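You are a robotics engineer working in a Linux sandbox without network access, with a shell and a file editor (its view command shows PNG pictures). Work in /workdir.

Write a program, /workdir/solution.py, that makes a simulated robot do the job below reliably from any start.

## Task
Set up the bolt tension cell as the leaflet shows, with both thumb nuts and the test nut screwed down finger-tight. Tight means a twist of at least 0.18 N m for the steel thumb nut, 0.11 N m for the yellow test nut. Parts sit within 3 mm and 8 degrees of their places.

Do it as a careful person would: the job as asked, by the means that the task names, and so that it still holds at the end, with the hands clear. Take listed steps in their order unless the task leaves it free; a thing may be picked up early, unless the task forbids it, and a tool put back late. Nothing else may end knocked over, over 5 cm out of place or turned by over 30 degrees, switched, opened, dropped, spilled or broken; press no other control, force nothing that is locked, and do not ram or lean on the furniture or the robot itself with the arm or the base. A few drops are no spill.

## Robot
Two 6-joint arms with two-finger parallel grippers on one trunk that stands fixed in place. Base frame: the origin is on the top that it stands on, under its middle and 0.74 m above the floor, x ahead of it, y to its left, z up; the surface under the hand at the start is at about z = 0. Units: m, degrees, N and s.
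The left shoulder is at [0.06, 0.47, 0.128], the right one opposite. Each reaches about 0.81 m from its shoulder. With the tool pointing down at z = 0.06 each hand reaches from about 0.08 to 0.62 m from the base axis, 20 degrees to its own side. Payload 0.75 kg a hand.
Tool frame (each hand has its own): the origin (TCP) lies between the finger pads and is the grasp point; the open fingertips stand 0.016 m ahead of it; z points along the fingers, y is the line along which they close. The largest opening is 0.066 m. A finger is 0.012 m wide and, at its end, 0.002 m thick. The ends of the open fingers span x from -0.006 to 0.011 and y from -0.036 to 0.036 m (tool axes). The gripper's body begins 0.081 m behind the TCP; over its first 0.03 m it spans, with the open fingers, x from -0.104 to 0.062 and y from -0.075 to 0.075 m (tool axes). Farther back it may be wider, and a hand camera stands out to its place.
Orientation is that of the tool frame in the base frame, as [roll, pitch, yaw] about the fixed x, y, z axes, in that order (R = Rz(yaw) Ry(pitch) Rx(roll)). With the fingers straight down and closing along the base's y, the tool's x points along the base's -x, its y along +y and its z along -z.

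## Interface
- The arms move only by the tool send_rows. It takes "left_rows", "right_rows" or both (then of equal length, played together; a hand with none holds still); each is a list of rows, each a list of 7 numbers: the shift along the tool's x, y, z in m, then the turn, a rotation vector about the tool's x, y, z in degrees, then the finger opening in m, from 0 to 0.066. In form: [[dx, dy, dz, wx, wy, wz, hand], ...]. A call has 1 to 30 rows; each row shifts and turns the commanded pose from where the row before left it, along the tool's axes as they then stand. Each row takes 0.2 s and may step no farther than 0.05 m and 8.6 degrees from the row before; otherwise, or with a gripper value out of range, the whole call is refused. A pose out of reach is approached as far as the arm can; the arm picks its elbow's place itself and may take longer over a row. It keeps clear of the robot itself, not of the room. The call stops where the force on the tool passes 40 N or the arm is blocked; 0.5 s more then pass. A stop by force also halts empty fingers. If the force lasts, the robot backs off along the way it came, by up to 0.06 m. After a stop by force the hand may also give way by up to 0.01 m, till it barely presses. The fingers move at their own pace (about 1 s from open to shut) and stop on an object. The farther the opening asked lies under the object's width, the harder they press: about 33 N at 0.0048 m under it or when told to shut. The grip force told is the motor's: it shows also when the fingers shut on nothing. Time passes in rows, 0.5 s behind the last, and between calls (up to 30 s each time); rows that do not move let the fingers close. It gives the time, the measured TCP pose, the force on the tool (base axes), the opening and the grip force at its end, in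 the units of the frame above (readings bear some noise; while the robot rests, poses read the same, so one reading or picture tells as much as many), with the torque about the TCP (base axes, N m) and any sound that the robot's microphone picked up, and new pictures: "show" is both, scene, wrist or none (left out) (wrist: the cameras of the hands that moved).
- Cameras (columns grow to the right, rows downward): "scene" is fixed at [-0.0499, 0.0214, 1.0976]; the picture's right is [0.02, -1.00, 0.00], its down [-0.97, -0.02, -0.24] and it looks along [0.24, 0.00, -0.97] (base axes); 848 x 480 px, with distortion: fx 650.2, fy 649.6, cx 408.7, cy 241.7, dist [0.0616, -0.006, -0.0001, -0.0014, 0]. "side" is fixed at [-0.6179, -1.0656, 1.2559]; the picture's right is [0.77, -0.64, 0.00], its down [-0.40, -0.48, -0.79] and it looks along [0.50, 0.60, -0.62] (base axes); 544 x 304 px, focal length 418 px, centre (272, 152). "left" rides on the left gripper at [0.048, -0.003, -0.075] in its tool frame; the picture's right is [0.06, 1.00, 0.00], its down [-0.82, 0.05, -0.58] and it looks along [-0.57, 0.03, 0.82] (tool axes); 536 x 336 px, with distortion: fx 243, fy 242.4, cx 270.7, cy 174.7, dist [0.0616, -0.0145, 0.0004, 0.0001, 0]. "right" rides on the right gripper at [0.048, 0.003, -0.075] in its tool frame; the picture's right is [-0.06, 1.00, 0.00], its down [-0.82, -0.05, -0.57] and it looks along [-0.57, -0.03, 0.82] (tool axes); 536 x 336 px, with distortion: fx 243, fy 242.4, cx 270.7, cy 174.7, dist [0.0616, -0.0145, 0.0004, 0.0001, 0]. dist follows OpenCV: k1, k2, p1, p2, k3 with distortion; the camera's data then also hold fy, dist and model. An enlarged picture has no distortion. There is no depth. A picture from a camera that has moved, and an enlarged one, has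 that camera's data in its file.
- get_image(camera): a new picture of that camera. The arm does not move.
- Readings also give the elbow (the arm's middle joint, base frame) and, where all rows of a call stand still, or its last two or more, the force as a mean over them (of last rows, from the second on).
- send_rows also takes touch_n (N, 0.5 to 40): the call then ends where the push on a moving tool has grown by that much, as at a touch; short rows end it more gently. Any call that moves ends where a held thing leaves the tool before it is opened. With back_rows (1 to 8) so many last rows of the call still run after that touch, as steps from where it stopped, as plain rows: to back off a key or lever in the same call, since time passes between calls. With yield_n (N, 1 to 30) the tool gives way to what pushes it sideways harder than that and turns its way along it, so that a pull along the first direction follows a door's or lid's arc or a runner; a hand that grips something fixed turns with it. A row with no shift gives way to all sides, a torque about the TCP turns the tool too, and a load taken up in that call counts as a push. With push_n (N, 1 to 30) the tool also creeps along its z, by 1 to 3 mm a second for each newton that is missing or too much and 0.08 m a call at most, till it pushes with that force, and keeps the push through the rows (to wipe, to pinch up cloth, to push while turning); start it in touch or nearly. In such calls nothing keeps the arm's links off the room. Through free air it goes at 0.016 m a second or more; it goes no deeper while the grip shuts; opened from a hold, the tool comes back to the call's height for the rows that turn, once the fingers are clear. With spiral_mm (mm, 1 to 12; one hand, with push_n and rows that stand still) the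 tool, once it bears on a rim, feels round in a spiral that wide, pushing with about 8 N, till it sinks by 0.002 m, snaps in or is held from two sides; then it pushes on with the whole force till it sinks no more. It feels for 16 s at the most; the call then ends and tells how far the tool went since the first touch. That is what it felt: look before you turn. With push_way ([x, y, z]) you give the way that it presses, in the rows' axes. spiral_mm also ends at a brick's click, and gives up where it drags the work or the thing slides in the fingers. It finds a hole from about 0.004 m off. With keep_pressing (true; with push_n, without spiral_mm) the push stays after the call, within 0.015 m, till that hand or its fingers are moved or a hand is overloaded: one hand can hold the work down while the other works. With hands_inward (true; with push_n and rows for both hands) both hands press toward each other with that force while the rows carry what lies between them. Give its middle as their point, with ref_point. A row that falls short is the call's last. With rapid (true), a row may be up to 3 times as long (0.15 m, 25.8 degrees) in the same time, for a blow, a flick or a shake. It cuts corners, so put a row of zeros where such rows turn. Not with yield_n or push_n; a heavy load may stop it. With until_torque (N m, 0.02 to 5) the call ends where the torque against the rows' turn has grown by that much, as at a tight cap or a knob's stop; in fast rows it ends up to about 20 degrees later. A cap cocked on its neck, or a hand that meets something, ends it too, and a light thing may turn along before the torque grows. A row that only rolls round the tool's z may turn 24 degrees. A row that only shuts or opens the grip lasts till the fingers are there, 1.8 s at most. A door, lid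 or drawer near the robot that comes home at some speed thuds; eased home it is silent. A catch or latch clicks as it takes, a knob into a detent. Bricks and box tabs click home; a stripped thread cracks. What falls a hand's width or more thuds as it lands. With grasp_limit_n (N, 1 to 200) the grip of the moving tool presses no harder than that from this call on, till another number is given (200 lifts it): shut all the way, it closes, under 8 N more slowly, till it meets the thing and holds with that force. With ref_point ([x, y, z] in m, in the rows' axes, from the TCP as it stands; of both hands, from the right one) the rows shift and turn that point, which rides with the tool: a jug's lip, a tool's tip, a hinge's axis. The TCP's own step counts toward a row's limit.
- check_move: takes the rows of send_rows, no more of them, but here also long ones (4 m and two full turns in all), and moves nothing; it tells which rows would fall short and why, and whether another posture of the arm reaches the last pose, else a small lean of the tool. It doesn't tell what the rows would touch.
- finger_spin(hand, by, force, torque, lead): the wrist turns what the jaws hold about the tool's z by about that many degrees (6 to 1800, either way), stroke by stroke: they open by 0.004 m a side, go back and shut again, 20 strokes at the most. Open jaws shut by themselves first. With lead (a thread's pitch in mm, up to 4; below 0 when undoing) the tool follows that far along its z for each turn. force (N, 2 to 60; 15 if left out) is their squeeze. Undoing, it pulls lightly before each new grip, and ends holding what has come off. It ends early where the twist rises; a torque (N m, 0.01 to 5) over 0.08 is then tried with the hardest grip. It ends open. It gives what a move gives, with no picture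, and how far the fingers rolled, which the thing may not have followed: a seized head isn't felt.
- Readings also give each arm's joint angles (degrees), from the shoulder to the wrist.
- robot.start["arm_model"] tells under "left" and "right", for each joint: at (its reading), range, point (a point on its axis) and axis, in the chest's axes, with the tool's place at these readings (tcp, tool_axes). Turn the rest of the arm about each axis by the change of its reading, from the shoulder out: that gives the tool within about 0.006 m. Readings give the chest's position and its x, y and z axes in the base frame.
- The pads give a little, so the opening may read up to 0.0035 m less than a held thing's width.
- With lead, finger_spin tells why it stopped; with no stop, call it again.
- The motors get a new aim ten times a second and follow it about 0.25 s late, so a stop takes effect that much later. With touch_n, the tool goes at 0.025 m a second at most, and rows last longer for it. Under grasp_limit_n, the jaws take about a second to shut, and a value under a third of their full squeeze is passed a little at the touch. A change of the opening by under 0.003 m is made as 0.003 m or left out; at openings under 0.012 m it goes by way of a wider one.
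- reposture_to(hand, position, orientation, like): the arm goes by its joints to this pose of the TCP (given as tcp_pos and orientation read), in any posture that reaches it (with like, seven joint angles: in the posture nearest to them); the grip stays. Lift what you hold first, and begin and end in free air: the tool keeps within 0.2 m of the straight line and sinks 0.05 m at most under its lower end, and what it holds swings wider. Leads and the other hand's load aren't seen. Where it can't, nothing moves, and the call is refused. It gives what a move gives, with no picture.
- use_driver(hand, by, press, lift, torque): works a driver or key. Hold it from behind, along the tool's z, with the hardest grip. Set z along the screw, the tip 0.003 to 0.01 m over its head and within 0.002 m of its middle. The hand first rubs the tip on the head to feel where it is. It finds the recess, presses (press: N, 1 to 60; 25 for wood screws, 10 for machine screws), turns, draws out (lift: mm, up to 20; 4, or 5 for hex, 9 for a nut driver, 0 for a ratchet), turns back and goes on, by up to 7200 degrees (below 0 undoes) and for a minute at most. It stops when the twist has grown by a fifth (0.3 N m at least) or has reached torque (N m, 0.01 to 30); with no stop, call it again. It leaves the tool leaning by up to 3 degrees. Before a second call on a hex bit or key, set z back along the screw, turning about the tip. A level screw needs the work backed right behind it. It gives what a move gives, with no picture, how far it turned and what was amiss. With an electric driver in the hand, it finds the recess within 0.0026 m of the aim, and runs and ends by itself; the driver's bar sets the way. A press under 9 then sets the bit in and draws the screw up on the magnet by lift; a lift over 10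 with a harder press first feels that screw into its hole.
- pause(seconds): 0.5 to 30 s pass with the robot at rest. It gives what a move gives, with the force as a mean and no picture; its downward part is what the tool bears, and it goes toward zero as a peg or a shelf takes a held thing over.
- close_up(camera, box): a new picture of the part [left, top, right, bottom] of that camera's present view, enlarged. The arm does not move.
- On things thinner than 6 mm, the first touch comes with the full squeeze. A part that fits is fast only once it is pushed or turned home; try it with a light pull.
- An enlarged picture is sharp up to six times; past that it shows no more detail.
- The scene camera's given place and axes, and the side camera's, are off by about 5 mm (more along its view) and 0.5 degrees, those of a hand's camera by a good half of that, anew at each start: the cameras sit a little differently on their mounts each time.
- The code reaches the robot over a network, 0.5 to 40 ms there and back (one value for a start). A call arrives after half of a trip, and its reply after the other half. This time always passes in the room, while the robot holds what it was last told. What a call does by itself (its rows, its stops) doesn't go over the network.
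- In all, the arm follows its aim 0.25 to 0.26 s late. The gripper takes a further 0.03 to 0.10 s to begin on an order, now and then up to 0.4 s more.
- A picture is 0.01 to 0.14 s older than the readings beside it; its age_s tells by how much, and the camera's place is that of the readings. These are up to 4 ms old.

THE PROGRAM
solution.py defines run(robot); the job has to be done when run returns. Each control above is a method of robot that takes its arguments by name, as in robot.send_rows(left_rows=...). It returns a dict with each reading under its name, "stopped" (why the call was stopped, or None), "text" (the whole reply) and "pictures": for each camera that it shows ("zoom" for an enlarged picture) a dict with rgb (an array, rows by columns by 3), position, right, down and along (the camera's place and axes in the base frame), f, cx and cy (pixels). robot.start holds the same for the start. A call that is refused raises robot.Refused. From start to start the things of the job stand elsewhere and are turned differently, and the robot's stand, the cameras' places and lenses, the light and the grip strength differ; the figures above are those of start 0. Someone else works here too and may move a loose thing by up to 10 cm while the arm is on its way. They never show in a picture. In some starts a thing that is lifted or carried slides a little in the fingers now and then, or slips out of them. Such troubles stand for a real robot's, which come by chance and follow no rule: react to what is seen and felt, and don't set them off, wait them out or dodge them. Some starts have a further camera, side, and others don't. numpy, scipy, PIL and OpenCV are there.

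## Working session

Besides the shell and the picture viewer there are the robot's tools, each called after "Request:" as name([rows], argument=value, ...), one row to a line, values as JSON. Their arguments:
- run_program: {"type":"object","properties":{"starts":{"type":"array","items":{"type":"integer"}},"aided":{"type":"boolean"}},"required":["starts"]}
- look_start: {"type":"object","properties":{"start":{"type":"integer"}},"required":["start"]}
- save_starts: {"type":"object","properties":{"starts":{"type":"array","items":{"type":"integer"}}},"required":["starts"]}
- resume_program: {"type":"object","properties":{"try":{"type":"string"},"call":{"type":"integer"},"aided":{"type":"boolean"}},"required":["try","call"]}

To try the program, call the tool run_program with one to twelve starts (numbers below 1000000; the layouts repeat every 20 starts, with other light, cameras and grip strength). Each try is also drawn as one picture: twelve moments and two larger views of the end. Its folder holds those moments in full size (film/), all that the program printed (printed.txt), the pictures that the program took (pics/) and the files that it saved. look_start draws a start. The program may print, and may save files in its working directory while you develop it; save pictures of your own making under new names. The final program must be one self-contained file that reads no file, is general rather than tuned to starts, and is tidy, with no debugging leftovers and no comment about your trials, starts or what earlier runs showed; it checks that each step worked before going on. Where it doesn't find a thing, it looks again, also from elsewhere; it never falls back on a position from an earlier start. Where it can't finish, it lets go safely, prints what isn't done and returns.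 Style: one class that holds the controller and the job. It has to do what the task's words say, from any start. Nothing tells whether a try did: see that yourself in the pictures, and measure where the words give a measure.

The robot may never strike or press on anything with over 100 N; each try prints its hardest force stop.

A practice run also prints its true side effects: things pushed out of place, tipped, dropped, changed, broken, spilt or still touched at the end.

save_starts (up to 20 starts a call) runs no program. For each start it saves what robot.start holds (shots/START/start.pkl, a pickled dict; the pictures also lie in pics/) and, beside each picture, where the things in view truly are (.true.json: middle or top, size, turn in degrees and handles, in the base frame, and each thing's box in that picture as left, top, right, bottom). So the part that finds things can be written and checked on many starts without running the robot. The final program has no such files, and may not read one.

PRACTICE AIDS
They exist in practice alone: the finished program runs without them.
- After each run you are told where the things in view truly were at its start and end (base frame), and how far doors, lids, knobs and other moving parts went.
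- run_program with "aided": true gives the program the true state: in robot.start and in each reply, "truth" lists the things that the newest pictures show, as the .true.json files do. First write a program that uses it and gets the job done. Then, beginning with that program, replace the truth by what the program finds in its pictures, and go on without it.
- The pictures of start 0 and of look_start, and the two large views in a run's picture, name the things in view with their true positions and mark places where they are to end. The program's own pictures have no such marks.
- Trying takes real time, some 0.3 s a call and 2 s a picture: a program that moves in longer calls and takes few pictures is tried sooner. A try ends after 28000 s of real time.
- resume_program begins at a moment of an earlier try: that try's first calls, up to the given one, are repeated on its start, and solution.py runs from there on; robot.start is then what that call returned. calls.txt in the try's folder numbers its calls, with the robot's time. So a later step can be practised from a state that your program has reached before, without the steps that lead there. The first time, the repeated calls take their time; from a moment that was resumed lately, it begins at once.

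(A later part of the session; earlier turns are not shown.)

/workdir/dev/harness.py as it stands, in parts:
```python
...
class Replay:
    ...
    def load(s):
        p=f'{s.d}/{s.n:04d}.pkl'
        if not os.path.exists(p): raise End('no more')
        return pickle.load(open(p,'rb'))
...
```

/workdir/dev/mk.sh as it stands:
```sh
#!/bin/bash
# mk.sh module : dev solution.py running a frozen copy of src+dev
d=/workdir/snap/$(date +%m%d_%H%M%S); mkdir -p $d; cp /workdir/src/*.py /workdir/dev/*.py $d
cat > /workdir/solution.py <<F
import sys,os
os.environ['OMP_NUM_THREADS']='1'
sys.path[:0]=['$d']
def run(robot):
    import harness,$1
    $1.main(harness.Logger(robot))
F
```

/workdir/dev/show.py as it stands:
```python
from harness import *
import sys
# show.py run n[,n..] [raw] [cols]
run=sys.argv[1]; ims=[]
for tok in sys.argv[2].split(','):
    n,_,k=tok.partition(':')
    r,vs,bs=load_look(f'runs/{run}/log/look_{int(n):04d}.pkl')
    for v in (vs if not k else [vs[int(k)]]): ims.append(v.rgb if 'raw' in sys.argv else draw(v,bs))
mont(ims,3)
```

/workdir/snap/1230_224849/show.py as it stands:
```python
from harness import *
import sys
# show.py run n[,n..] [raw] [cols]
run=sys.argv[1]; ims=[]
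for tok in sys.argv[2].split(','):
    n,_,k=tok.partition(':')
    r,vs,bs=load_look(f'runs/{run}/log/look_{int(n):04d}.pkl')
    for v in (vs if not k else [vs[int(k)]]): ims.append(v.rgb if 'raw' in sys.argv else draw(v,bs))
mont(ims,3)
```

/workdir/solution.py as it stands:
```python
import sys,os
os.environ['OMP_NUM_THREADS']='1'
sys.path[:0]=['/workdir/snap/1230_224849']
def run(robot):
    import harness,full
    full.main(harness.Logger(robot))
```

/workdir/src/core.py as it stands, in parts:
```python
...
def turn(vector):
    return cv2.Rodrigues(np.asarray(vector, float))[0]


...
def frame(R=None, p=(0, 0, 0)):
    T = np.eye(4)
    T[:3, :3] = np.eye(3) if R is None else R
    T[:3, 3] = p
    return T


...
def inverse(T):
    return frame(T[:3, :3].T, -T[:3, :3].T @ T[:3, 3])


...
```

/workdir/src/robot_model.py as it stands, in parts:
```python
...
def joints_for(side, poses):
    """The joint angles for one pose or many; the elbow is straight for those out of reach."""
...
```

```bash
cd /workdir && cat > dev/calls.py <<'E'
from harness import *
import sys
run=sys.argv[1]; a,b=int(sys.argv[2]),int(sys.argv[3]); side=sys.argv[4]; only=len(sys.argv)>5
last=None
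for n in range(max(a-6,1),b+1):
    nm,k,r=pickle.load(open(f'runs/{run}/log/{n:04d}.pkl','rb'))
    if 'time' not in r: continue
    R=Rotation.from_euler('xyz',r[side+'_orientation'],degrees=True).as_matrix(); T=frame(R,1000*np.array(r[side+'_tcp_pos'])); q=joints_for(side,T)/DEG
    rows=np.array(k.get(side+'_rows',np.zeros((0,7))))
    if n>=a and last is not None and (not only or 'until_torque' in k):
        print(n,len(rows),'roll %.1f'%rows[:,5].sum(),'did %.1f'%(q[5]-last[1][5]),'dp',(T-last[0])[:3,3],'F',r[side+'_contact_force'],'M',r[side+'_moment'],'w %.1f'%(r[side+'_grip_width']*1000),'g',r[side+'_grip_force'],(r['stopped'] or '')[:75])
    last=T,q
E
./py dev/calls.py 017_start57 425 640 right 1; echo; ./py dev/calls.py 017_start43 400 510 left 1; echo;  ./py dev/calls.py 017_start41 340 820 left 1 | grep -v "roll [23]..\.[0-9] "; ./py dev/calls.py 017_start41 340 820 right 1 | grep -v "roll [23]..\.[0-9] \|roll 0.0"
```

```text
426 29 roll 169.9 did 169.7 dp [ 0.9  0.6 -0.8] F [0.9, -0.5, 2.8] M [0.1, 0.17, 0.01] w 24.5 g 23.1 
438 29 roll 169.9 did 169.6 dp [-1.6 -1.1 -0.9] F [-3.1, -5.8, 2.6] M [0.06, 0.2, 0.01] w 24.8 g 24.0 
450 29 roll 169.9 did 168.7 dp [-0.1  0.2 -1.5] F [-0.5, -0.4, 2.6] M [-0.03, 0.15, 0.2] w 24.8 g 23.4 
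462 29 roll 169.9 did 41.5 dp [ 4.3 -0.2 -0.4] F [2.5, 3.0, -0.4] M [-0.01, 0.03, -0.14] w 24.1 g 23.8 stopped in row 8 (right hand): the torque grew by the amount asked; the com
465 13 roll 25.0 did 23.5 dp [ 4.8 -4.   0.6] F [1.3, -5.8, -1.0] M [0.07, -0.05, 0.15] w 21.1 g 24.3 
477 29 roll 169.9 did 38.4 dp [ 5.2 -0.6  0.4] F [4.9, 3.7, -6.9] M [-0.04, -0.03, -0.23] w 23.8 g 23.5 stopped in row 9 (right hand): the torque grew by the amount asked; the com
480 13 roll 25.0 did 14.4 dp [ 9.9 -2.4  1.7] F [-0.9, -1.6, -1.2] M [0.14, -0.07, -0.01] w 0.0 g 18.9 stopped in row 9 (right hand): the held thing left the tool; the commanded 
500 29 roll 169.9 did 37.2 dp [ 3.9  0.6 -0.7] F [1.0, 2.8, -0.9] M [-0.03, 0.06, -0.17] w 24.5 g 23.7 stopped in row 7 (right hand): the torque grew by the amount asked; the com
503 13 roll 25.0 did 23.5 dp [ 4.3 -3.3  0. ] F [0.1, -5.6, 1.7] M [0.04, 0.0, 0.1] w 22.4 g 24.0 
515 29 roll 169.9 did 85.0 dp [ 12.6 -11.2   0.7] F [-1.1, -1.1, -0.6] M [0.11, 0.0, -0.07] w 0.0 g 18.2 stopped in row 15 (right hand): the held thing left the tool; the commanded
535 29 roll 169.9 did 36.6 dp [ 3.8  0.4 -0.5] F [0.0, 1.1, -1.1] M [0.05, 0.03, -0.16] w 24.5 g 23.7 stopped in row 7 (right hand): the torque grew by the amount asked; the com
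538 13 roll 25.0 did 23.6 dp [ 4.3 -3.3  0. ] F [-0.4, -8.0, -0.6] M [0.12, -0.06, 0.11] w 22.4 g 23.8 
550 29 roll 169.9 did 122.5 dp [  3.4 -10.1  -0.1] F [-1.6, -2.9, 1.6] M [0.03, 0.09, -0.1] w 16.0 g 23.9 stopped in row 22 (right hand): the torque grew by the amount asked; the co
553 13 roll 25.0 did 21.5 dp [-3.1 -3.2  0.6] F [-1.7, -1.8, -1.2] M [0.1, -0.01, -0.02] w 0.0 g 17.3 stopped in row 12 (right hand): the held thing left the tool; the commanded
573 29 roll 169.9 did 93.8 dp [ 13.  -14.3  -2. ] F [-1.4, -1.8, -0.5] M [0.12, -0.07, -0.03] w 0.0 g 18.4 stopped in row 17 (right hand): the held thing left the tool; the commanded
594 29 roll 169.9 did 63.4 dp [ 9.4 -4.4 -0.6] F [3.6, 2.6, -0.3] M [-0.09, 0.13, 0.1] w 20.1 g 23.9 stopped in row 13 (right hand): the torque grew by the amount asked; the co
597 13 roll 25.0 did 24.5 dp [ 1.3 -7.1  0.1] F [-8.3, -15.4, 5.5] M [0.06, 0.01, 0.11] w 9.9 g 23.5 
618 29 roll 169.9 did 96.0 dp [ 11.7 -10.9  -2.2] F [1.3, 0.3, 0.7] M [-0.1, 0.08, -0.02] w 0.0 g 19.1 stopped in row 17 (right hand): the held thing left the tool; the commanded
637 29 roll 169.9 did 130.6 dp [ 1.1 -3.6 -1.6] F [-2.1, -3.9, 3.8] M [0.07, -0.09, -0.2] w 24.1 g 23.7 stopped in row 24 (right hand): the torque grew by the amount asked; the co
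640 13 roll 25.0 did 11.1 dp [-1.3 -1.  -0.4] F [-0.7, -0.5, 4.3] M [-0.03, -0.06, -0.05] w 23.5 g 23.6 stopped in row 8 (right hand): the torque grew by the amount asked; the com

404 29 roll 169.9 did 169.2 dp [-0.2  1.7 -1. ] F [-5.3, 8.5, 1.8] M [0.06, -0.11, 0.03] w 24.6 g 28.4 
416 29 roll 169.9 did 168.8 dp [ 0.5 -0.4 -1.1] F [-1.3, 1.2, 1.3] M [-0.03, -0.08, 0.22] w 24.6 g 28.3 
427 29 roll 169.9 did 114.2 dp [-14.3   0.4   1.5] F [-0.3, 1.8, -0.8] M [-0.07, -0.05, 0.03] w 0.0 g 22.1 stopped in row 21 (left hand): the force on the tool passed its limit at 42
451 29 roll 169.9 did 102.4 dp [-12.4  -1.6  -0.1] F [1.2, -3.0, 2.1] M [0.21, 0.02, -0.07] w 14.7 g 28.3 stopped in row 19 (left hand): the torque grew by the amount asked; the com
476 29 roll 169.9 did 168.7 dp [-0.2  0.  -3.7] F [0.1, -0.7, 7.4] M [0.1, 0.01, 0.25] w 24.8 g 28.2 
486 29 roll 169.9 did 80.4 dp [-16.1  -5.3   0.6] F [-0.5, 0.4, 1.0] M [0.05, 0.02, -0.03] w 0.0 g 21.9 stopped in row 16 (left hand): the held thing left the tool; the commanded 
507 29 roll 169.9 did 132.7 dp [-6.6  1.4 -3.2] F [-2.2, 2.0, 3.7] M [-0.08, -0.08, -0.01] w 0.0 g 22.3 stopped in row 23 (left hand): the held thing left the tool; the commanded 

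350 29 roll 169.9 did 120.9 dp [ 0.1 -0.4 -0.8] F [1.5, -0.8, 1.0] M [-0.01, 0.07, -0.11] w 24.5 g 29.6 stopped in row 22 (left hand): the torque grew by the amount asked; the com
353 13 roll 25.0 did 3.4 dp [ 0.4 -0.2  0. ] F [1.7, -1.2, 1.4] M [0.0, 0.11, -0.22] w 24.5 g 29.0 stopped in row 4 (left hand): the torque grew by the amount asked; the comm
391 0 roll 0.0 did 0.0 dp [ 0.   0.1 -0.1] F [0.6, -0.8, -0.1] M [-0.03, -0.02, 0.02] w 38.6 g 0.0 
410 0 roll 0.0 did 0.0 dp [0. 0. 0.] F [0.3, -0.8, 0.9] M [0.01, 0.0, 0.01] w 38.6 g 0.0 
419 0 roll 0.0 did -0.0 dp [ 0.1  0.  -0.1] F [-0.1, 0.2, 0.6] M [0.01, 0.02, 0.0] w 38.6 g 0.0 
429 0 roll 0.0 did 0.0 dp [0. 0. 0.] F [-0.2, -0.7, 0.0] M [-0.01, 0.0, 0.04] w 38.6 g 0.0 
441 0 roll 0.0 did 0.0 dp [0.  0.1 0. ] F [0.3, 0.9, 0.3] M [0.03, -0.01, 0.0] w 38.6 g 0.1 
451 0 roll 0.0 did 0.0 dp [0. 0. 0.] F [0.5, 0.6, -0.1] M [0.04, -0.03, -0.01] w 38.6 g 0.0 
461 0 roll 0.0 did 0.0 dp [0. 0. 0.] F [0.5, -0.4, 0.9] M [0.01, 0.01, 0.01] w 38.6 g 0.1 
473 0 roll 0.0 did 0.0 dp [0. 0. 0.] F [0.1, 0.1, -0.1] M [-0.02, 0.02, 0.01] w 38.6 g 0.1 stopped in row 26 (right hand): the torque grew by the amount asked; the co
476 0 roll 0.0 did 0.0 dp [0. 0. 0.] F [-0.3, 0.1, 0.1] M [0.0, 0.03, -0.02] w 38.6 g 0.0 stopped in row 12 (right hand): the torque grew by the amount asked; the co
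721 0 roll 0.0 did 0.0 dp [0. 0. 0.] F [-0.2, -0.2, -0.1] M [-0.01, -0.02, -0.01] w 32.5 g 0.0 
741 0 roll 0.0 did 0.0 dp [0. 0. 0.] F [0.3, 0.5, -0.3] M [0.02, -0.01, 0.0] w 32.5 g 0.1 
753 0 roll 0.0 did 0.0 dp [0. 0. 0.] F [-1.0, -0.1, -0.1] M [0.02, 0.05, 0.0] w 32.5 g 0.0 
765 0 roll 0.0 did 0.0 dp [0. 0. 0.] F [-0.2, 0.2, 0.3] M [0.0, 0.01, 0.03] w 32.5 g 0.1 
777 0 roll 0.0 did 0.0 dp [0. 0. 0.] F [-0.5, -0.3, -0.2] M [-0.01, -0.02, -0.02] w 32.5 g 0.0 
789 0 roll 0.0 did 0.0 dp [0. 0. 0.] F [0.3, -0.1, 0.1] M [-0.01, -0.01, 0.02] w 32.5 g 0.0 
798 0 roll 0.0 did 0.0 dp [0. 0. 0.] F [0.0, 1.0, -0.8] M [0.04, -0.01, 0.01] w 32.5 g 0.1 
810 0 roll 0.0 did 0.0 dp [0. 0. 0.] F [-0.5, 0.7, 0.2] M [-0.01, 0.01, 0.02] w 32.5 g 0.0 stopped in row 19 (right hand): the torque grew by the amount asked; the co
813 0 roll 0.0 did 0.0 dp [0. 0. 0.] F [0.4, 0.6, -0.6] M [-0.01, 0.02, 0.03] w 32.5 g 0.1 stopped in row 4 (right hand): the torque grew by the amount asked; the com
451 29 roll 169.9 did 169.2 dp [ 0.1  0.1 -0.9] F [1.0, 2.0, 3.1] M [-0.13, -0.2, 0.09] w 24.5 g 29.0 
461 29 roll 169.9 did 169.5 dp [ 0.2  0.2 -0.8] F [-1.5, -2.9, 4.3] M [-0.11, -0.1, 0.04] w 24.5 g 28.8 
473 29 roll 169.9 did 142.0 dp [-0.8 -3.7 -1.5] F [-3.1, -5.2, 2.2] M [0.15, 0.03, -0.3] w 24.3 g 28.8 stopped in row 26 (right hand): the torque grew by the amount asked; the co
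476 13 roll 25.0 did 19.0 dp [-2.1 -0.8  0.2] F [-1.0, -1.4, 2.7] M [0.07, -0.06, -0.04] w 23.2 g 29.4 stopped in row 12 (right hand): the torque grew by the amount asked; the co
777 29 roll 169.9 did 169.4 dp [-0.5  1.1 -0.4] F [1.5, 1.7, 2.0] M [0.01, 0.13, 0.05] w 17.1 g 28.9 
789 29 roll 169.9 did 169.6 dp [ 0.   0.6 -0.9] F [0.7, 0.6, 7.8] M [-0.16, 0.15, 0.04] w 17.1 g 29.1 
798 29 roll 169.9 did 169.7 dp [ 0.4  0.3 -0.7] F [2.0, 1.7, 8.3] M [-0.09, 0.11, 0.03] w 17.1 g 28.9 
810 29 roll 169.9 did 105.5 dp [-0.8 -1.  -0.5] F [-0.8, -0.3, 0.4] M [0.03, 0.0, -0.08] w 17.1 g 29.3 stopped in row 19 (right hand): the torque grew by the amount asked; the co
813 13 roll 25.0 did 2.9 dp [-0.1 -0.1 -0.1] F [0.1, 0.7, 0.7] M [0.05, -0.01, -0.05] w 17.3 g 28.4 stopped in row 4 (right hand): the torque grew by the amount asked; the comTraceback (most recent call last):
  File "/workdir/dev/calls.py", line 6, in <module>
    nm,k,r=pickle.load(open(f'runs/{run}/log/{n:04d}.pkl','rb'))
                       ~~~~^^^^^^^^^^^^^^^^^^^^^^^^^^^^^^^^^^^^
FileNotFoundError: [Errno 2] No such file or directory: 'runs/017_start41/log/0820.pkl'
Traceback (most recent call last):
  File "/workdir/dev/calls.py", line 6, in <module>
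    nm,k,r=pickle.load(open(f'runs/{run}/log/{n:04d}.pkl','rb'))
                       ~~~~^^^^^^^^^^^^^^^^^^^^^^^^^^^^^^^^^^^^
FileNotFoundError: [Errno 2] No such file or directory: 'runs/017_start41/log/0820.pkl'
```

```bash
cd /workdir && ./py dev/show.py 017_start57 460:1,475:1,498:1,513:1,533:1,548:1 raw 2>&1 | tail -1; ls runs/017_start57/log | grep look | sed -n '/look_04[4-9]/p;/look_05[0-6]/p' | tr '\n' ' '
```

```text
FileNotFoundError: [Errno 2] No such file or directory: 'runs/017_start57/log/look_0460.pkl'
look_0443.pkl look_0455.pkl look_0470.pkl look_0486.pkl look_0487.pkl look_0488.pkl look_0489.pkl look_0490.pkl look_0494.pkl look_0497.pkl look_0508.pkl look_0521.pkl look_0522.pkl look_0523.pkl look_0524.pkl look_0525.pkl look_0529.pkl look_0532.pkl look_0543.pkl look_0558.pkl look_0559.pkl look_0560.pkl look_0561.pkl look_0562.pkl look_0566.pkl look_0569.pkl 
```

```bash
cd /workdir && cat > dev/exp6.py <<'E'
from harness import *
def main(robot):
    st=robot.start; side='left' if st['left_grip_force']>5 else 'right'
    out=open('say.txt','a')
    def state(r):
        R=Rotation.from_euler('xyz',r[side+'_orientation'],degrees=True).as_matrix(); T=frame(R,1000*np.array(r[side+'_tcp_pos']))
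        return T,joints_for(side,T)/DEG
    def send(rows,**o): return robot.send_rows(**{side+'_rows':rows},**o)
    def roll(d,w=0): return [0,0,0,0,0,d,w]
    r=send([roll(6)]*29,until_torque=0.08); print(r['stopped'],file=out)
    for rep in range(3):
        T0,q0=state(r); cmd=0
        for k in range(18 if rep==0 else 10):
            d=2 if k else 0; cmd+=d
            r=send([roll(d)]+[roll(0)]*2); ms=[r[side+'_moment'][2]]
            for _ in range(3): r=send([roll(0)]*2); ms.append(r[side+'_moment'][2])
            T,q=state(r)
            print(rep,'cmd',cmd,'q %.1f lag %.2f'%(q[5]-q0[5],cmd-q[5]+q0[5]),'M %.3f'%np.mean(ms),ms,'dp',(inverse(T0)@T)[:3,3],'F',r.get(side+'_mean force'),r[side+'_grip_width'],r[side+'_grip_force'],file=out,flush=True)
        if rep==0: print(r['text'],file=out)
        r=send([roll(0,.038)]*2); r=send([roll(-15,.038)]*2+[roll(0,.038)]); r=send([roll(0)]*2)
E
dev/mk.sh exp6
```

```text
(no output)
```

Request:
resume_program(try="017_start57", call=449)

```text
start 57: the program ran to its end; ended at 933 s after 162 calls; force stops 0; side effects: cell knob1 is still touched; picture: runs/018_start57/film.png
truly, at the start (base frame, m): bolt head holder middle [0.245, 0.255, 0.024], turned 66.0 degrees; yellow test bolt middle [0.384, -0.125, 0.046], turned -5.0 degrees; load cell ring middle [0.398, 0.219, 0.023], turned 85.0 degrees; cell spacer sleeve middle [0.29, 0.16, 0.031], turned -52.0 degrees; cell spacer sleeve middle [0.24, -0.369, 0.031], turned -149.0 degrees; bearing plate middle [0.365, -0.235, 0.025], turned -90.0 degrees; brass bolt bush middle [0.405, 0.322, 0.024], turned 116.0 degrees; hardened washer middle [0.27, -0.185, 0.023], turned -90.0 degrees; steel thumb nut middle [0.265, 0.345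, 0.02], turned 16.0 degrees; steel thumb nut middle [0.217, -0.28, 0.02], turned 51.0 degrees; yellow test nut middle [0.363, -0.382, 0.017], turned -154.0 degrees; tension cell base middle [0.31, -0.035, 0.05], turned -90.0 degrees; tension cell work board middle [0.31, -0.035, 0.013], turned -90.0 degrees; tension cell leaflet middle [0.549, -0.03, 0.133], turned -90.0 degrees
truly, at the end (base frame, m): bolt head holder middle [0.31, -0.035, 0.036], turned 90.0 degrees; yellow test bolt middle [0.311, -0.036, 0.074], turned 30.0 degrees; load cell ring middle [0.311, -0.036, 0.059], turned 58.0 degrees; cell spacer sleeve middle [0.311, 0.02, 0.053], turned -65.0 degrees; cell spacer sleeve middle [0.309, -0.091, 0.053], turned -118.0 degrees; bearing plate middle [0.31, -0.036, 0.076], turned -91.0 degrees; brass bolt bush middle [0.405, 0.322, 0.024], turned 116.0 degrees; hardened washer middle [0.27, -0.185, 0.023], turned -90.0 degrees; steel thumb nut middle [0.311, 0.02, 0.089], turned 6.0 degrees; steel thumb nut middle [0.31, -0.09, 0.089], turned 71.0 degrees; yellow test nut middle [0.363, -0.382, 0.017], turned -154.0 degrees; tension cell base middle [0.31, -0.035, 0.05], turned -90.0 degrees; tension cell work board middle [0.31, -0.035, 0.013], turned -90.0 degrees; tension cell leaflet middle [0.549, -0.03, 0.133], turned -90.0 degrees
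```

```bash
cd /workdir; cut -c1-150 runs/018_start57/say.txt | grep -v "^left_\|^chest"
```

```text
stopped in row 20 (right hand): the torque grew by the amount asked; the commanded pose is now the measured one
0 cmd 0 q -0.5 lag 0.46 M -0.092 [-0.13, -0.09, -0.08, -0.07] dp [0. 0. 0.] F [0.02, -0.57, 0.32] 0.0248 23.9
0 cmd 2 q 0.7 lag 1.32 M 0.125 [0.16, 0.14, 0.11, 0.09] dp [-0.01  0.1   0.1 ] F [1.55, 1.58, 4.1] 0.0248 24.3
0 cmd 4 q 2.4 lag 1.64 M 0.170 [0.19, 0.16, 0.16, 0.17] dp [-0.01  0.1   0.1 ] F [0.91, 1.21, 0.8] 0.0248 24.5
0 cmd 6 q 3.9 lag 2.13 M 0.173 [0.19, 0.2, 0.16, 0.14] dp [0.09 0.11 0.1 ] F [0.14, 1.16, 2.02] 0.0248 23.7
0 cmd 8 q 6.5 lag 1.49 M 0.145 [0.21, 0.13, 0.14, 0.1] dp [0.49 0.15 0.1 ] F [-0.88, -1.82, -0.04] 0.0248 24.3
0 cmd 10 q 8.2 lag 1.76 M 0.152 [0.21, 0.13, 0.16, 0.11] dp [0.39 0.14 0.1 ] F [-0.23, -1.28, 0.68] 0.0248 24.1
0 cmd 12 q 10.5 lag 1.50 M 0.100 [0.12, 0.13, 0.08, 0.07] dp [-0.02  0.2   0.1 ] F [1.55, 2.19, 3.79] 0.0248 24.0
0 cmd 14 q 12.2 lag 1.77 M 0.117 [0.13, 0.14, 0.11, 0.09] dp [0.08 0.21 0.19] F [0.04, 0.91, 2.29] 0.0248 23.6
0 cmd 16 q 14.5 lag 1.54 M 0.085 [0.11, 0.1, 0.08, 0.05] dp [0.38 0.24 0.09] F [-1.0, -2.17, -0.12] 0.0245 24.3
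0 cmd 18 q 16.3 lag 1.70 M 0.102 [0.12, 0.11, 0.09, 0.09] dp [0.28 0.23 0.09] F [-0.27, -1.27, 0.04] 0.0245 24.2
0 cmd 20 q 18.7 lag 1.28 M 0.107 [0.13, 0.09, 0.09, 0.12] dp [0.17 0.32 0.09] F [0.61, -0.49, 0.31] 0.0245 24.2
0 cmd 22 q 20.3 lag 1.65 M 0.173 [0.21, 0.18, 0.17, 0.13] dp [0.17 0.32 0.09] F [1.22, 1.9, 2.21] 0.0245 24.2
0 cmd 24 q 22.2 lag 1.77 M 0.163 [0.19, 0.19, 0.14, 0.13] dp [0.17 0.32 0.19] F [0.9, 1.8, 3.47] 0.0245 23.9
0 cmd 26 q 23.7 lag 2.28 M 0.203 [0.24, 0.18, 0.2, 0.19] dp [0.46 0.45 0.09] F [-0.92, -1.29, 0.23] 0.0245 23.8
0 cmd 28 q 26.1 lag 1.89 M 0.190 [0.24, 0.21, 0.17, 0.14] dp [0.36 0.44 0.19] F [-0.76, -1.08, 0.04] 0.0245 23.9
0 cmd 30 q 28.1 lag 1.93 M 0.198 [0.24, 0.21, 0.17, 0.17] dp [0.26 0.43 0.09] F [-0.38, -1.27, 0.1] 0.0245 24.1
0 cmd 32 q 30.4 lag 1.62 M 0.180 [0.21, 0.18, 0.19, 0.14] dp [0.15 0.52 0.09] F [-0.7, -1.31, 0.0] 0.0248 23.9
0 cmd 34 q 31.8 lag 2.23 M 0.163 [0.21, 0.17, 0.15, 0.12] dp [0.25 0.53 0.19] F [0.74, 0.85, 0.43] 0.0248 23.9
time: 845.9
right_tcp_pos: [0.3076, -0.0859, 0.104]
right_orientation: [-179.1, 0.8, -116.7]
right_contact_force: [0.7, 1.1, 0.4]
right_mean force: [0.74, 0.85, 0.43]
right_moment: [-0.03, 0.05, 0.12]
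right_grip_width: 0.0248
right_grip_force: 23.9
right_joint angles: [57.6, 21.5, 0.0, 84.3, -0.9, 73.4, -5.5]
right_elbow: [0.1489, -0.3301, 0.3849]
right joints allow a turn about the tool's z of: [180.0, -170.0]
1 cmd 0 q -0.0 lag 0.02 M -0.015 [0.01, -0.02, -0.02, -0.03] dp [0. 0. 0.] F [-1.16, -1.46, 0.02] 0.0248 24.3
1 cmd 2 q 0.9 lag 1.15 M 0.178 [0.22, 0.17, 0.19, 0.13] dp [-0.1 -0.   0. ] F [-0.91, -1.25, 0.12] 0.0248 24.2
1 cmd 4 q 2.8 lag 1.23 M 0.227 [0.28, 0.23, 0.19, 0.21] dp [-0.1 -0.   0. ] F [-1.47, -2.19, 0.08] 0.0248 23.9
1 cmd 6 q 5.4 lag 0.61 M 0.175 [0.21, 0.16, 0.19, 0.14] dp [-0.3   0.09 -0.  ] F [0.49, -0.57, 0.27] 0.0248 24.0
1 cmd 8 q 7.1 lag 0.92 M 0.190 [0.2, 0.22, 0.18, 0.16] dp [-0.4   0.08 -0.1 ] F [-0.83, -1.87, 0.08] 0.0248 24.2
1 cmd 10 q 9.1 lag 0.89 M 0.122 [0.14, 0.15, 0.1, 0.1] dp [-0.5   0.08 -0.1 ] F [-1.35, -1.03, 0.23] 0.0248 24.0
1 cmd 12 q 11.3 lag 0.66 M 0.117 [0.14, 0.11, 0.11, 0.11] dp [-0.5   0.08 -0.1 ] F [-0.46, -1.04, 0.11] 0.0248 24.1
1 cmd 14 q 13.4 lag 0.56 M 0.107 [0.13, 0.11, 0.07, 0.12] dp [-0.51  0.18 -0.  ] F [1.32, 1.7, 1.45] 0.0248 24.0
1 cmd 16 q 15.3 lag 0.66 M 0.102 [0.11, 0.11, 0.12, 0.07] dp [-0.51  0.18 -0.  ] F [1.29, 1.79, 1.53] 0.0245 23.9
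1 cmd 18 q 17.5 lag 0.53 M 0.068 [0.09, 0.04, 0.09, 0.05] dp [-0.51  0.18 -0.  ] F [1.3, 1.72, 1.45] 0.0245 23.5
2 cmd 0 q 0.1 lag -0.05 M 0.037 [0.05, 0.03, 0.04, 0.03] dp [0. 0. 0.] F [-0.07, -0.31, 0.8] 0.0248 24.1
2 cmd 2 q 1.6 lag 0.41 M 0.140 [0.18, 0.12, 0.13, 0.13] dp [-0.12  0.07 -0.  ] F [-0.24, -0.8, -0.05] 0.0248 24.0
2 cmd 4 q 3.2 lag 0.85 M 0.150 [0.18, 0.11, 0.18, 0.13] dp [-0.12  0.07 -0.  ] F [-1.08, -2.47, -0.2] 0.0248 23.8
2 cmd 6 q 5.5 lag 0.51 M 0.115 [0.16, 0.13, 0.1, 0.07] dp [-0.22  0.05 -0.  ] F [-0.75, -0.84, 0.26] 0.0248 23.9
2 cmd 8 q 7.6 lag 0.37 M 0.090 [0.1, 0.13, 0.07, 0.06] dp [-0.24  0.14 -0.  ] F [1.38, 2.16, 1.76] 0.0248 24.0
2 cmd 10 q 9.7 lag 0.28 M 0.138 [0.16, 0.14, 0.15, 0.1] dp [-0.24  0.15  0.1 ] F [1.19, 1.86, 1.89] 0.0248 24.2
2 cmd 12 q 11.6 lag 0.41 M 0.152 [0.18, 0.15, 0.14, 0.14] dp [-0.15  0.17 -0.  ] F [1.27, 1.78, 1.71] 0.0248 24.0
2 cmd 14 q 13.2 lag 0.85 M 0.168 [0.23, 0.14, 0.16, 0.14] dp [-0.15  0.17 -0.  ] F [-1.43, -1.78, 0.19] 0.0248 24.2
2 cmd 16 q 15.5 lag 0.46 M 0.190 [0.25, 0.2, 0.17, 0.14] dp [-0.15  0.17 -0.  ] F [-1.07, -1.52, 0.08] 0.0248 23.8
2 cmd 18 q 17.0 lag 1.04 M 0.195 [0.24, 0.19, 0.18, 0.17] dp [-0.15  0.17 -0.  ] F [0.4, 1.28, 0.45] 0.0248 24.1
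```

```bash
cd /workdir
sed -n '/\[371\] == check/,/\[427\] !!/p' runs/017_start59/say.txt | cut -c1-170 | tail -42; ./py - <<'E'
import pickle,glob
for run in glob.glob('runs/017_*'):
    for f in sorted(glob.glob(run+'/log/[0-9]*.pkl')):
        r=pickle.load(open(f,'rb'))[2]
        for l in r.get('text','').splitlines():
            if any(w in l.lower() for w in('sound','crack','thud','click','heard')): print(run[-2:],f[-8:-4],l[:100])
E
```

```text
[385]  grasp miss [ 2.59 -0.79  1.27  0.38  1.08  0.78]
[386]  width 24.6 26
[389]   held 0.72 [-0.31 -0.2   0.51 -0.1  -0.46 -0.02]
[389]   look right 0.84 244 [ 0.02  0.04  0.27 -0.08  0.12 -0.13] [0.12 0.21 0.16 0.1  0.13 0.08]
[393]   held 0.68 [-0.17  0.    0.3  -0.12 -0.35 -0.01]
[393]   look right 0.79 1762 [ 0.22 -0.35 -0.27  0.13 -0.32  0.01] [0.11 0.16 0.14 0.07 0.05 0.04]
[396]   held 0.65 [ 0.13  0.01 -0.18  0.07  0.29  0.  ]
[396]   look right 0.76 1390 [-0.    0.31  0.49 -0.12 -0.06  0.1 ] [0.13 0.15 0.14 0.08 0.07 0.05]
[396]    creep [-0.93 -3.36 -9.18 -1.21  0.64 -1.03] 4.21
[396]    creep [-0.93 -3.36 -9.18 -1.21  0.64 -1.03] 4.21
[397]    creep [-1.07 -1.23 -5.14 -0.32  0.03  0.57] 2.08
[398]    creep [-1.39 -1.14 -4.73 -0.11 -0.15  2.06] 2.16
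[399]    creep [-1.03 -1.48 -3.88 -0.11 -0.61  2.65] 2.06
[400]    creep [-0.81 -0.74 -1.76  0.56 -1.09  3.13] 1.27
[402]   held 0.67 [ 0.02  0.02 -0.06 -0.15  0.02 -0.01]
[402]   look right 0.8 1210 [-0.19 -0.19 -0.44  0.02 -0.1  -0.08] [0.13 0.14 0.16 0.08 0.07 0.07]
[402]    creep [-0.64 -0.53 -1.33  0.66 -0.97  3.23] 0.99
[402]    creep [-0.64 -0.53 -1.33  0.66 -0.97  3.23] 0.99
[403]    creep [-1.4  -0.97 -1.74  0.42 -0.9   9.33] 1.85
[404]    creep [-1.17 -2.08 -5.76 -1.53  0.09  0.56] 2.84
[405]    creep [-0.22 -0.55 -1.62 -0.51 -0.64 -2.14] 0.78
[406]    creep [-0.67 -0.94 -1.62 -0.61 -0.62  2.06] 1.27
[408]   held 0.68 [ 0.05 -0.01 -0.05  0.04  0.11  0.  ]
[408]   look right 0.79 1240 [ 0.13  0.03 -0.12  0.06 -0.06 -0.01] [0.12 0.13 0.15 0.07 0.07 0.06]
[408]    creep [-0.86 -1.05 -1.59 -0.75 -0.54  2.07] 1.45
[408]    creep [-0.86 -1.05 -1.59 -0.75 -0.54  2.07] 1.45
[409]    creep [-0.9  -0.91 -2.09 -0.61 -0.64  0.76] 1.42
[410]    creep [-1.3   0.11 -1.77 -0.28 -0.86  2.05] 1.42
[411]    creep [-1.11 -0.69 -1.54 -0.53 -1.24  6.55] 1.48
[412]    creep [-1.4  -0.74 -2.09 -0.74 -1.54  3.13] 1.78
[414]   held 0.66 [-0.04 -0.02  0.04 -0.04 -0.09 -0.  ]
[414]   look right 0.79 1248 [-0.16 -0.11 -0.04  0.01 -0.    0.04] [0.12 0.13 0.15 0.07 0.06 0.06]
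[414]    creep [-1.16 -0.63 -2.05 -0.66 -1.64  3.09] 1.55
[414]    creep [-1.16 -0.63 -2.05 -0.66 -1.64  3.09] 1.55
[415]    creep [-1.2  -0.76 -1.64 -0.49 -1.78  3.28] 1.62
[416]    creep [-1.23 -0.7  -2.04 -0.31 -1.94  3.87] 1.66
[417]    creep [-1.33 -0.45 -2.   -0.29 -2.5   4.95] 1.75
[418]    creep [-1.59 -0.26 -4.24 -0.67  0.44 -0.14] 1.95
[421]   twisted 293 of 293 False 0.0
[427]   look right 0.57 1888 [-0.33  0.11  0.02  0.25 -0.31  0.17] [0.14 0.1  0.09 0.04 0.06 0.04]
[427]   inspect thumb nut 0.23 [ 0.08 -0.93 -2.76 -0.95  0.57  0.04]
[427] !! recover  None
48 0456 heard: thud
49 0129 heard: thud
```

```bash
cd /workdir && sed -n '/\[371\] == check/,/\[386\]/p' runs/017_start59/say.txt | cut -c1-190; cat > dev/jcalls.py <<'E'
from harness import *
import sys
# joint command vs reading per call, by integrating rows from last sync
run=sys.argv[1]; a,b=int(sys.argv[2]),int(sys.argv[3]); side=sys.argv[4]
cmd=None
for n in range(1,b+1):
    nm,k,r=pickle.load(open(f'runs/{run}/log/{n:04d}.pkl','rb'))
    if 'time' not in r: continue
    R=Rotation.from_euler('xyz',r[side+'_orientation'],degrees=True).as_matrix(); T=frame(R,1000*np.array(r[side+'_tcp_pos']))
    if nm=='reposture_to' and k['hand']==side: cmd=frame(Rotation.from_euler('xyz',k['orientation'],degrees=True).as_matrix(),1000*np.array(k['position']))
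    rows=k.get(side+'_rows',[])
    for w in rows: cmd=cmd@frame(turn(np.array(w[3:6])*DEG),1000*np.array(w[:3]))
    note=''
    if rows and 'commanded pose is now' in r['text']: cmd=T; note='RESET '+str(r['stopped'])[:60]
    if n>=a and rows:
        q=joints_for(side,T)/DEG
        extra=[l for l in r['text'].splitlines() if not l.startswith(('left_','right_','chest','time')) and 'joints allow' not in l]
        print(n,len(rows),'q',q,'e',joints_for(side,cmd)/DEG-q,'F',r[side+'_contact_force'],note,extra or '')
E
./py dev/jcalls.py 017_start59 371 421 right | cut -c1-200
```

```text
[371] == checkpoint thumb nut t 630.3 cpu 135
[371] plan thumb nut direct right 0.01 [ 57.36  -2.12 133.27  -0.    48.85  -3.33] [51.93 14.33 95.58 -0.   70.09 -8.06] [ 315.23 -144.09   88.75]
[374]   look right 0.75 1191 [-0.04  0.03 -0.18  0.02 -0.02 -0.02] [0.11 0.18 0.15 0.07 0.08 0.06]
[374]   inspect thumb nut 0.71 [-0.01 -0.01  0.01 -0.03  0.11  0.  ]
[377]   look right 0.74 1044 [-0.04  0.05 -0.03 -0.02  0.07 -0.  ] [0.08 0.2  0.12 0.09 0.1  0.08]
[377]   inspect thumb nut 0.69 [-0.01 -0.02  0.05 -0.14 -0.    0.01]
[377]    creep [-4.34 -1.18 -6.06 -1.51  0.4  -1.18] 4.78
[378]    creep [-4.65  1.17 -5.54 -1.07  0.17 -1.2 ] 5.01
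[379]    creep [-3.43 -0.1  -5.04 -0.98  0.12 -1.2 ] 3.67
[380]    creep [-3.36 -0.57 -4.55 -0.8   0.59 -1.07] 4.68
[381]    creep [-2.25 -0.45 -3.55 -0.97 -0.33 -1.06] 3.4
[382]    creep [-3.34  0.27 -2.59 -1.07 -0.72 -0.56] 3.83
[383]    creep [-3.36  0.77 -1.51 -0.04  0.3  -0.88] 3.61
[384]    creep [-2.29 -0.24 -1.22 -0.45 -0.5   0.23] 2.47
[385]    creep [-2.39  0.68 -1.27 -0.37 -1.09 -0.77] 2.67
[385]  grasp miss [ 2.59 -0.79  1.27  0.38  1.08  0.78]
[386]  width 24.6 26
372 18 q [ 58.75  -7.86 128.86  -2.92  57.59  -4.09] e [ 0.84 -0.43  0.3  -0.16  0.04  2.25] F [1.7, 2.9, -0.2]  
375 8 q [ 58.66  -4.81 130.93  -2.28  53.1   -4.67] e [ 0.97  1.06  0.34 -0.12 -0.3   2.33] F [-0.1, 0.4, 2.6]  
378 5 q [ 58.38  -4.75 130.98  -2.34  53.48  -4.93] e [ 1.1   1.21 -0.4   0.    0.26  2.27] F [-1.1, -2.8, 0.4]  
379 5 q [ 58.74  -4.54 130.86  -2.35  53.51  -4.57] e [ 0.97  1.11 -0.23 -0.03 -0.05  2.05] F [0.4, -1.2, 0.5]  
380 10 q [ 59.16  -2.27 132.33  -2.99  49.66  -3.6 ] e [ 1.05  1.16  0.08 -0.12 -0.03  2.08] F [0.7, 0.0, 0.5]  
381 4 q [ 58.68  -2.03 132.29  -1.85  49.81  -4.82] e [ 0.81  1.11 -0.3  -0.08  0.2   2.33] F [-0.3, -2.2, -0.1]  
382 4 q [ 58.13  -1.82 132.28  -1.34  49.74  -5.21] e [ 0.87  1.15 -0.34  0.14  0.04  2.12] F [-0.6, -1.7, 0.1]  
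383 4 q [ 59.14  -1.54 132.2   -3.21  49.86  -3.29] e [ 1.02  1.07 -0.28  0.09  0.29  2.12] F [-0.9, -2.1, 0.6]  
384 3 q [ 58.76  -1.4  132.1   -2.03  49.89  -3.34] e [ 0.8   1.03 -0.26  0.14 -0.05  1.87] F [-1.6, -3.0, 0.4]  
385 3 q [ 58.3   -1.28 131.96  -1.44  50.32  -5.18] e [ 0.85  0.99 -0.22  0.22  0.07  1.73] F [-1.6, -2.6, -0.2]  
386 2 q [ 58.07  -1.3  131.97  -1.05  50.25  -5.76] e [ 1.08  1.01 -0.23 -0.17  0.15  2.31] F [-0.8, -0.9, -0.5]  
387 8 q [ 57.49  -4.39 129.7   -0.99  54.7   -6.54] e [ 0.96 -0.64 -0.21 -0.13  0.09  2.31] F [-0.2, 0.7, -2.3]  
390 30 q [  54.54    8.42   97.56   -3.55   73.51 -127.52] e [ 0.33  0.72 -0.22 -0.25  0.05  1.16] F [-2.1, -3.6, -0.9]  
391 8 q [  54.21   12.34   90.36   -4.08   76.68 -153.51] e [ 0.31  0.78 -0.22 -0.3   0.14  1.3 ] F [-2.3, -2.8, -1.4]  
394 10 q [  54.45   12.95   93.27   -3.63   72.58 -153.34] e [ 0.46  0.7   0.63 -0.38 -0.41  1.9 ] F [-0.7, 0.4, 1.7]  
397 6 q [  54.29   13.66   93.05   -3.69   73.22 -151.9 ] e [ 0.35  0.78 -0.12 -0.43  0.23  1.87] F [-1.2, -2.8, -0.9]  
398 4 q [  54.25   13.92   92.75   -3.68   73.57 -150.46] e [ 0.23  0.85 -0.07 -0.07  0.17  1.69] F [-1.0, -1.7, -0.7]  
399 4 q [  54.12   14.17   92.55   -3.29   73.79 -150.12] e [ 0.31  0.91 -0.17 -0.13  0.32  1.86] F [-0.7, -2.5, 0.7]  
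400 4 q [  54.08   14.74   92.14   -3.28   74.46 -149.7 ] e [ 0.21  0.57  0.04 -0.13 -0.05  1.76] F [-2.5, -2.7, -0.7]  
403 2 q [  53.99   14.78   92.     -3.19   74.44 -143.7 ] e [ 0.24  0.74 -0.22 -0.21 -0.08  1.85] F [-1.8, -3.3, -0.6]  
404 3 q [  53.9    13.07   93.7    -2.82   72.13 -152.62] e [ 0.24 -1.25  0.5  -0.15 -0.22  1.18] F [2.7, 3.2, -0.6]  
405 5 q [  53.88   13.82   93.42   -2.82   72.87 -155.37] e [ 0.16  0.68  0.03 -0.17 -0.03  1.23] F [-1.3, -1.6, -0.3]  
406 2 q [  53.86   13.9    93.3    -2.81   72.88 -151.18] e [ 0.16  0.79 -0.13 -0.18 -0.13  1.81] F [-3.2, -2.4, -1.2]  
409 3 q [  53.84   13.98   93.1    -2.8    73.18 -152.52] e [ 0.15  0.78 -0.05 -0.16  0.14  1.44] F [-2.1, -2.6, -1.2]  
410 3 q [  53.73   14.18   92.86   -2.83   73.62 -151.34] e [ 0.23  0.72 -0.02 -0.12 -0.05  1.8 ] F [-0.8, -2.4, -0.6]  
411 3 q [  53.58   14.34   92.68   -2.36   73.71 -147.13] e [ 0.27  0.73 -0.08 -0.16 -0.23  1.82] F [-2.6, -2.6, -1.5]  
412 3 q [  53.35   14.32   92.59   -1.98   73.79 -150.88] e [ 0.35  0.82 -0.16 -0.27  0.32  1.47] F [-2.3, -1.7, -0.2]  
415 3 q [  53.35   14.53   92.37   -1.96   74.03 -150.69] e [ 0.11  0.69 -0.03  0.02  0.18  1.68] F [-1.0, -1.9, 0.0]  
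416 3 q [  53.33   14.68   92.08   -1.94   74.42 -150.13] e [0.13 0.67 0.03 0.05 0.08 1.76] F [-1.7, -1.3, -0.3]  
417 3 q [  53.06   14.9    91.77   -1.48   74.86 -149.44] e [ 0.37  0.61  0.04 -0.32 -0.02  1.92] F [-2.7, -3.4, -1.0]  
418 3 q [  54.15   13.3    93.65   -3.7    72.47 -152.8 ] e [ 0.53 -1.21  0.4  -0.53 -0.27  1.46] F [2.3, 4.5, 0.3]  
419 12 q [  54.01   14.66   93.45   -3.76   72.33 -152.9 ] e [ 0.31  0.87 -0.02 -0.22  0.05  1.49] F [-2.7, -4.0, 1.7]  
420 1 q [  53.96   14.66   93.45   -3.71   72.2  -152.95] e [ 0.2   0.83  0.12 -0.32 -0.48  1.47] F [-2.7, -2.2, 3.5]  
421 25 q [ 53.84  14.7   93.37  -3.95  71.99 139.7 ] e [ 0.32  0.79  0.2  -0.09 -0.28  1.82] F [-0.7, -2.6, 2.8]  
```

```bash
cd /workdir && ls && wc -l src/*.py
```

```text
dev
pics
py
runs
shots
snap
solution.py
src
src_old1
start0
tmp
  373 src/core.py
  179 src/finder.py
  862 src/job.py
  147 src/robot_model.py
  125 src/shapes.py
 1686 total
```

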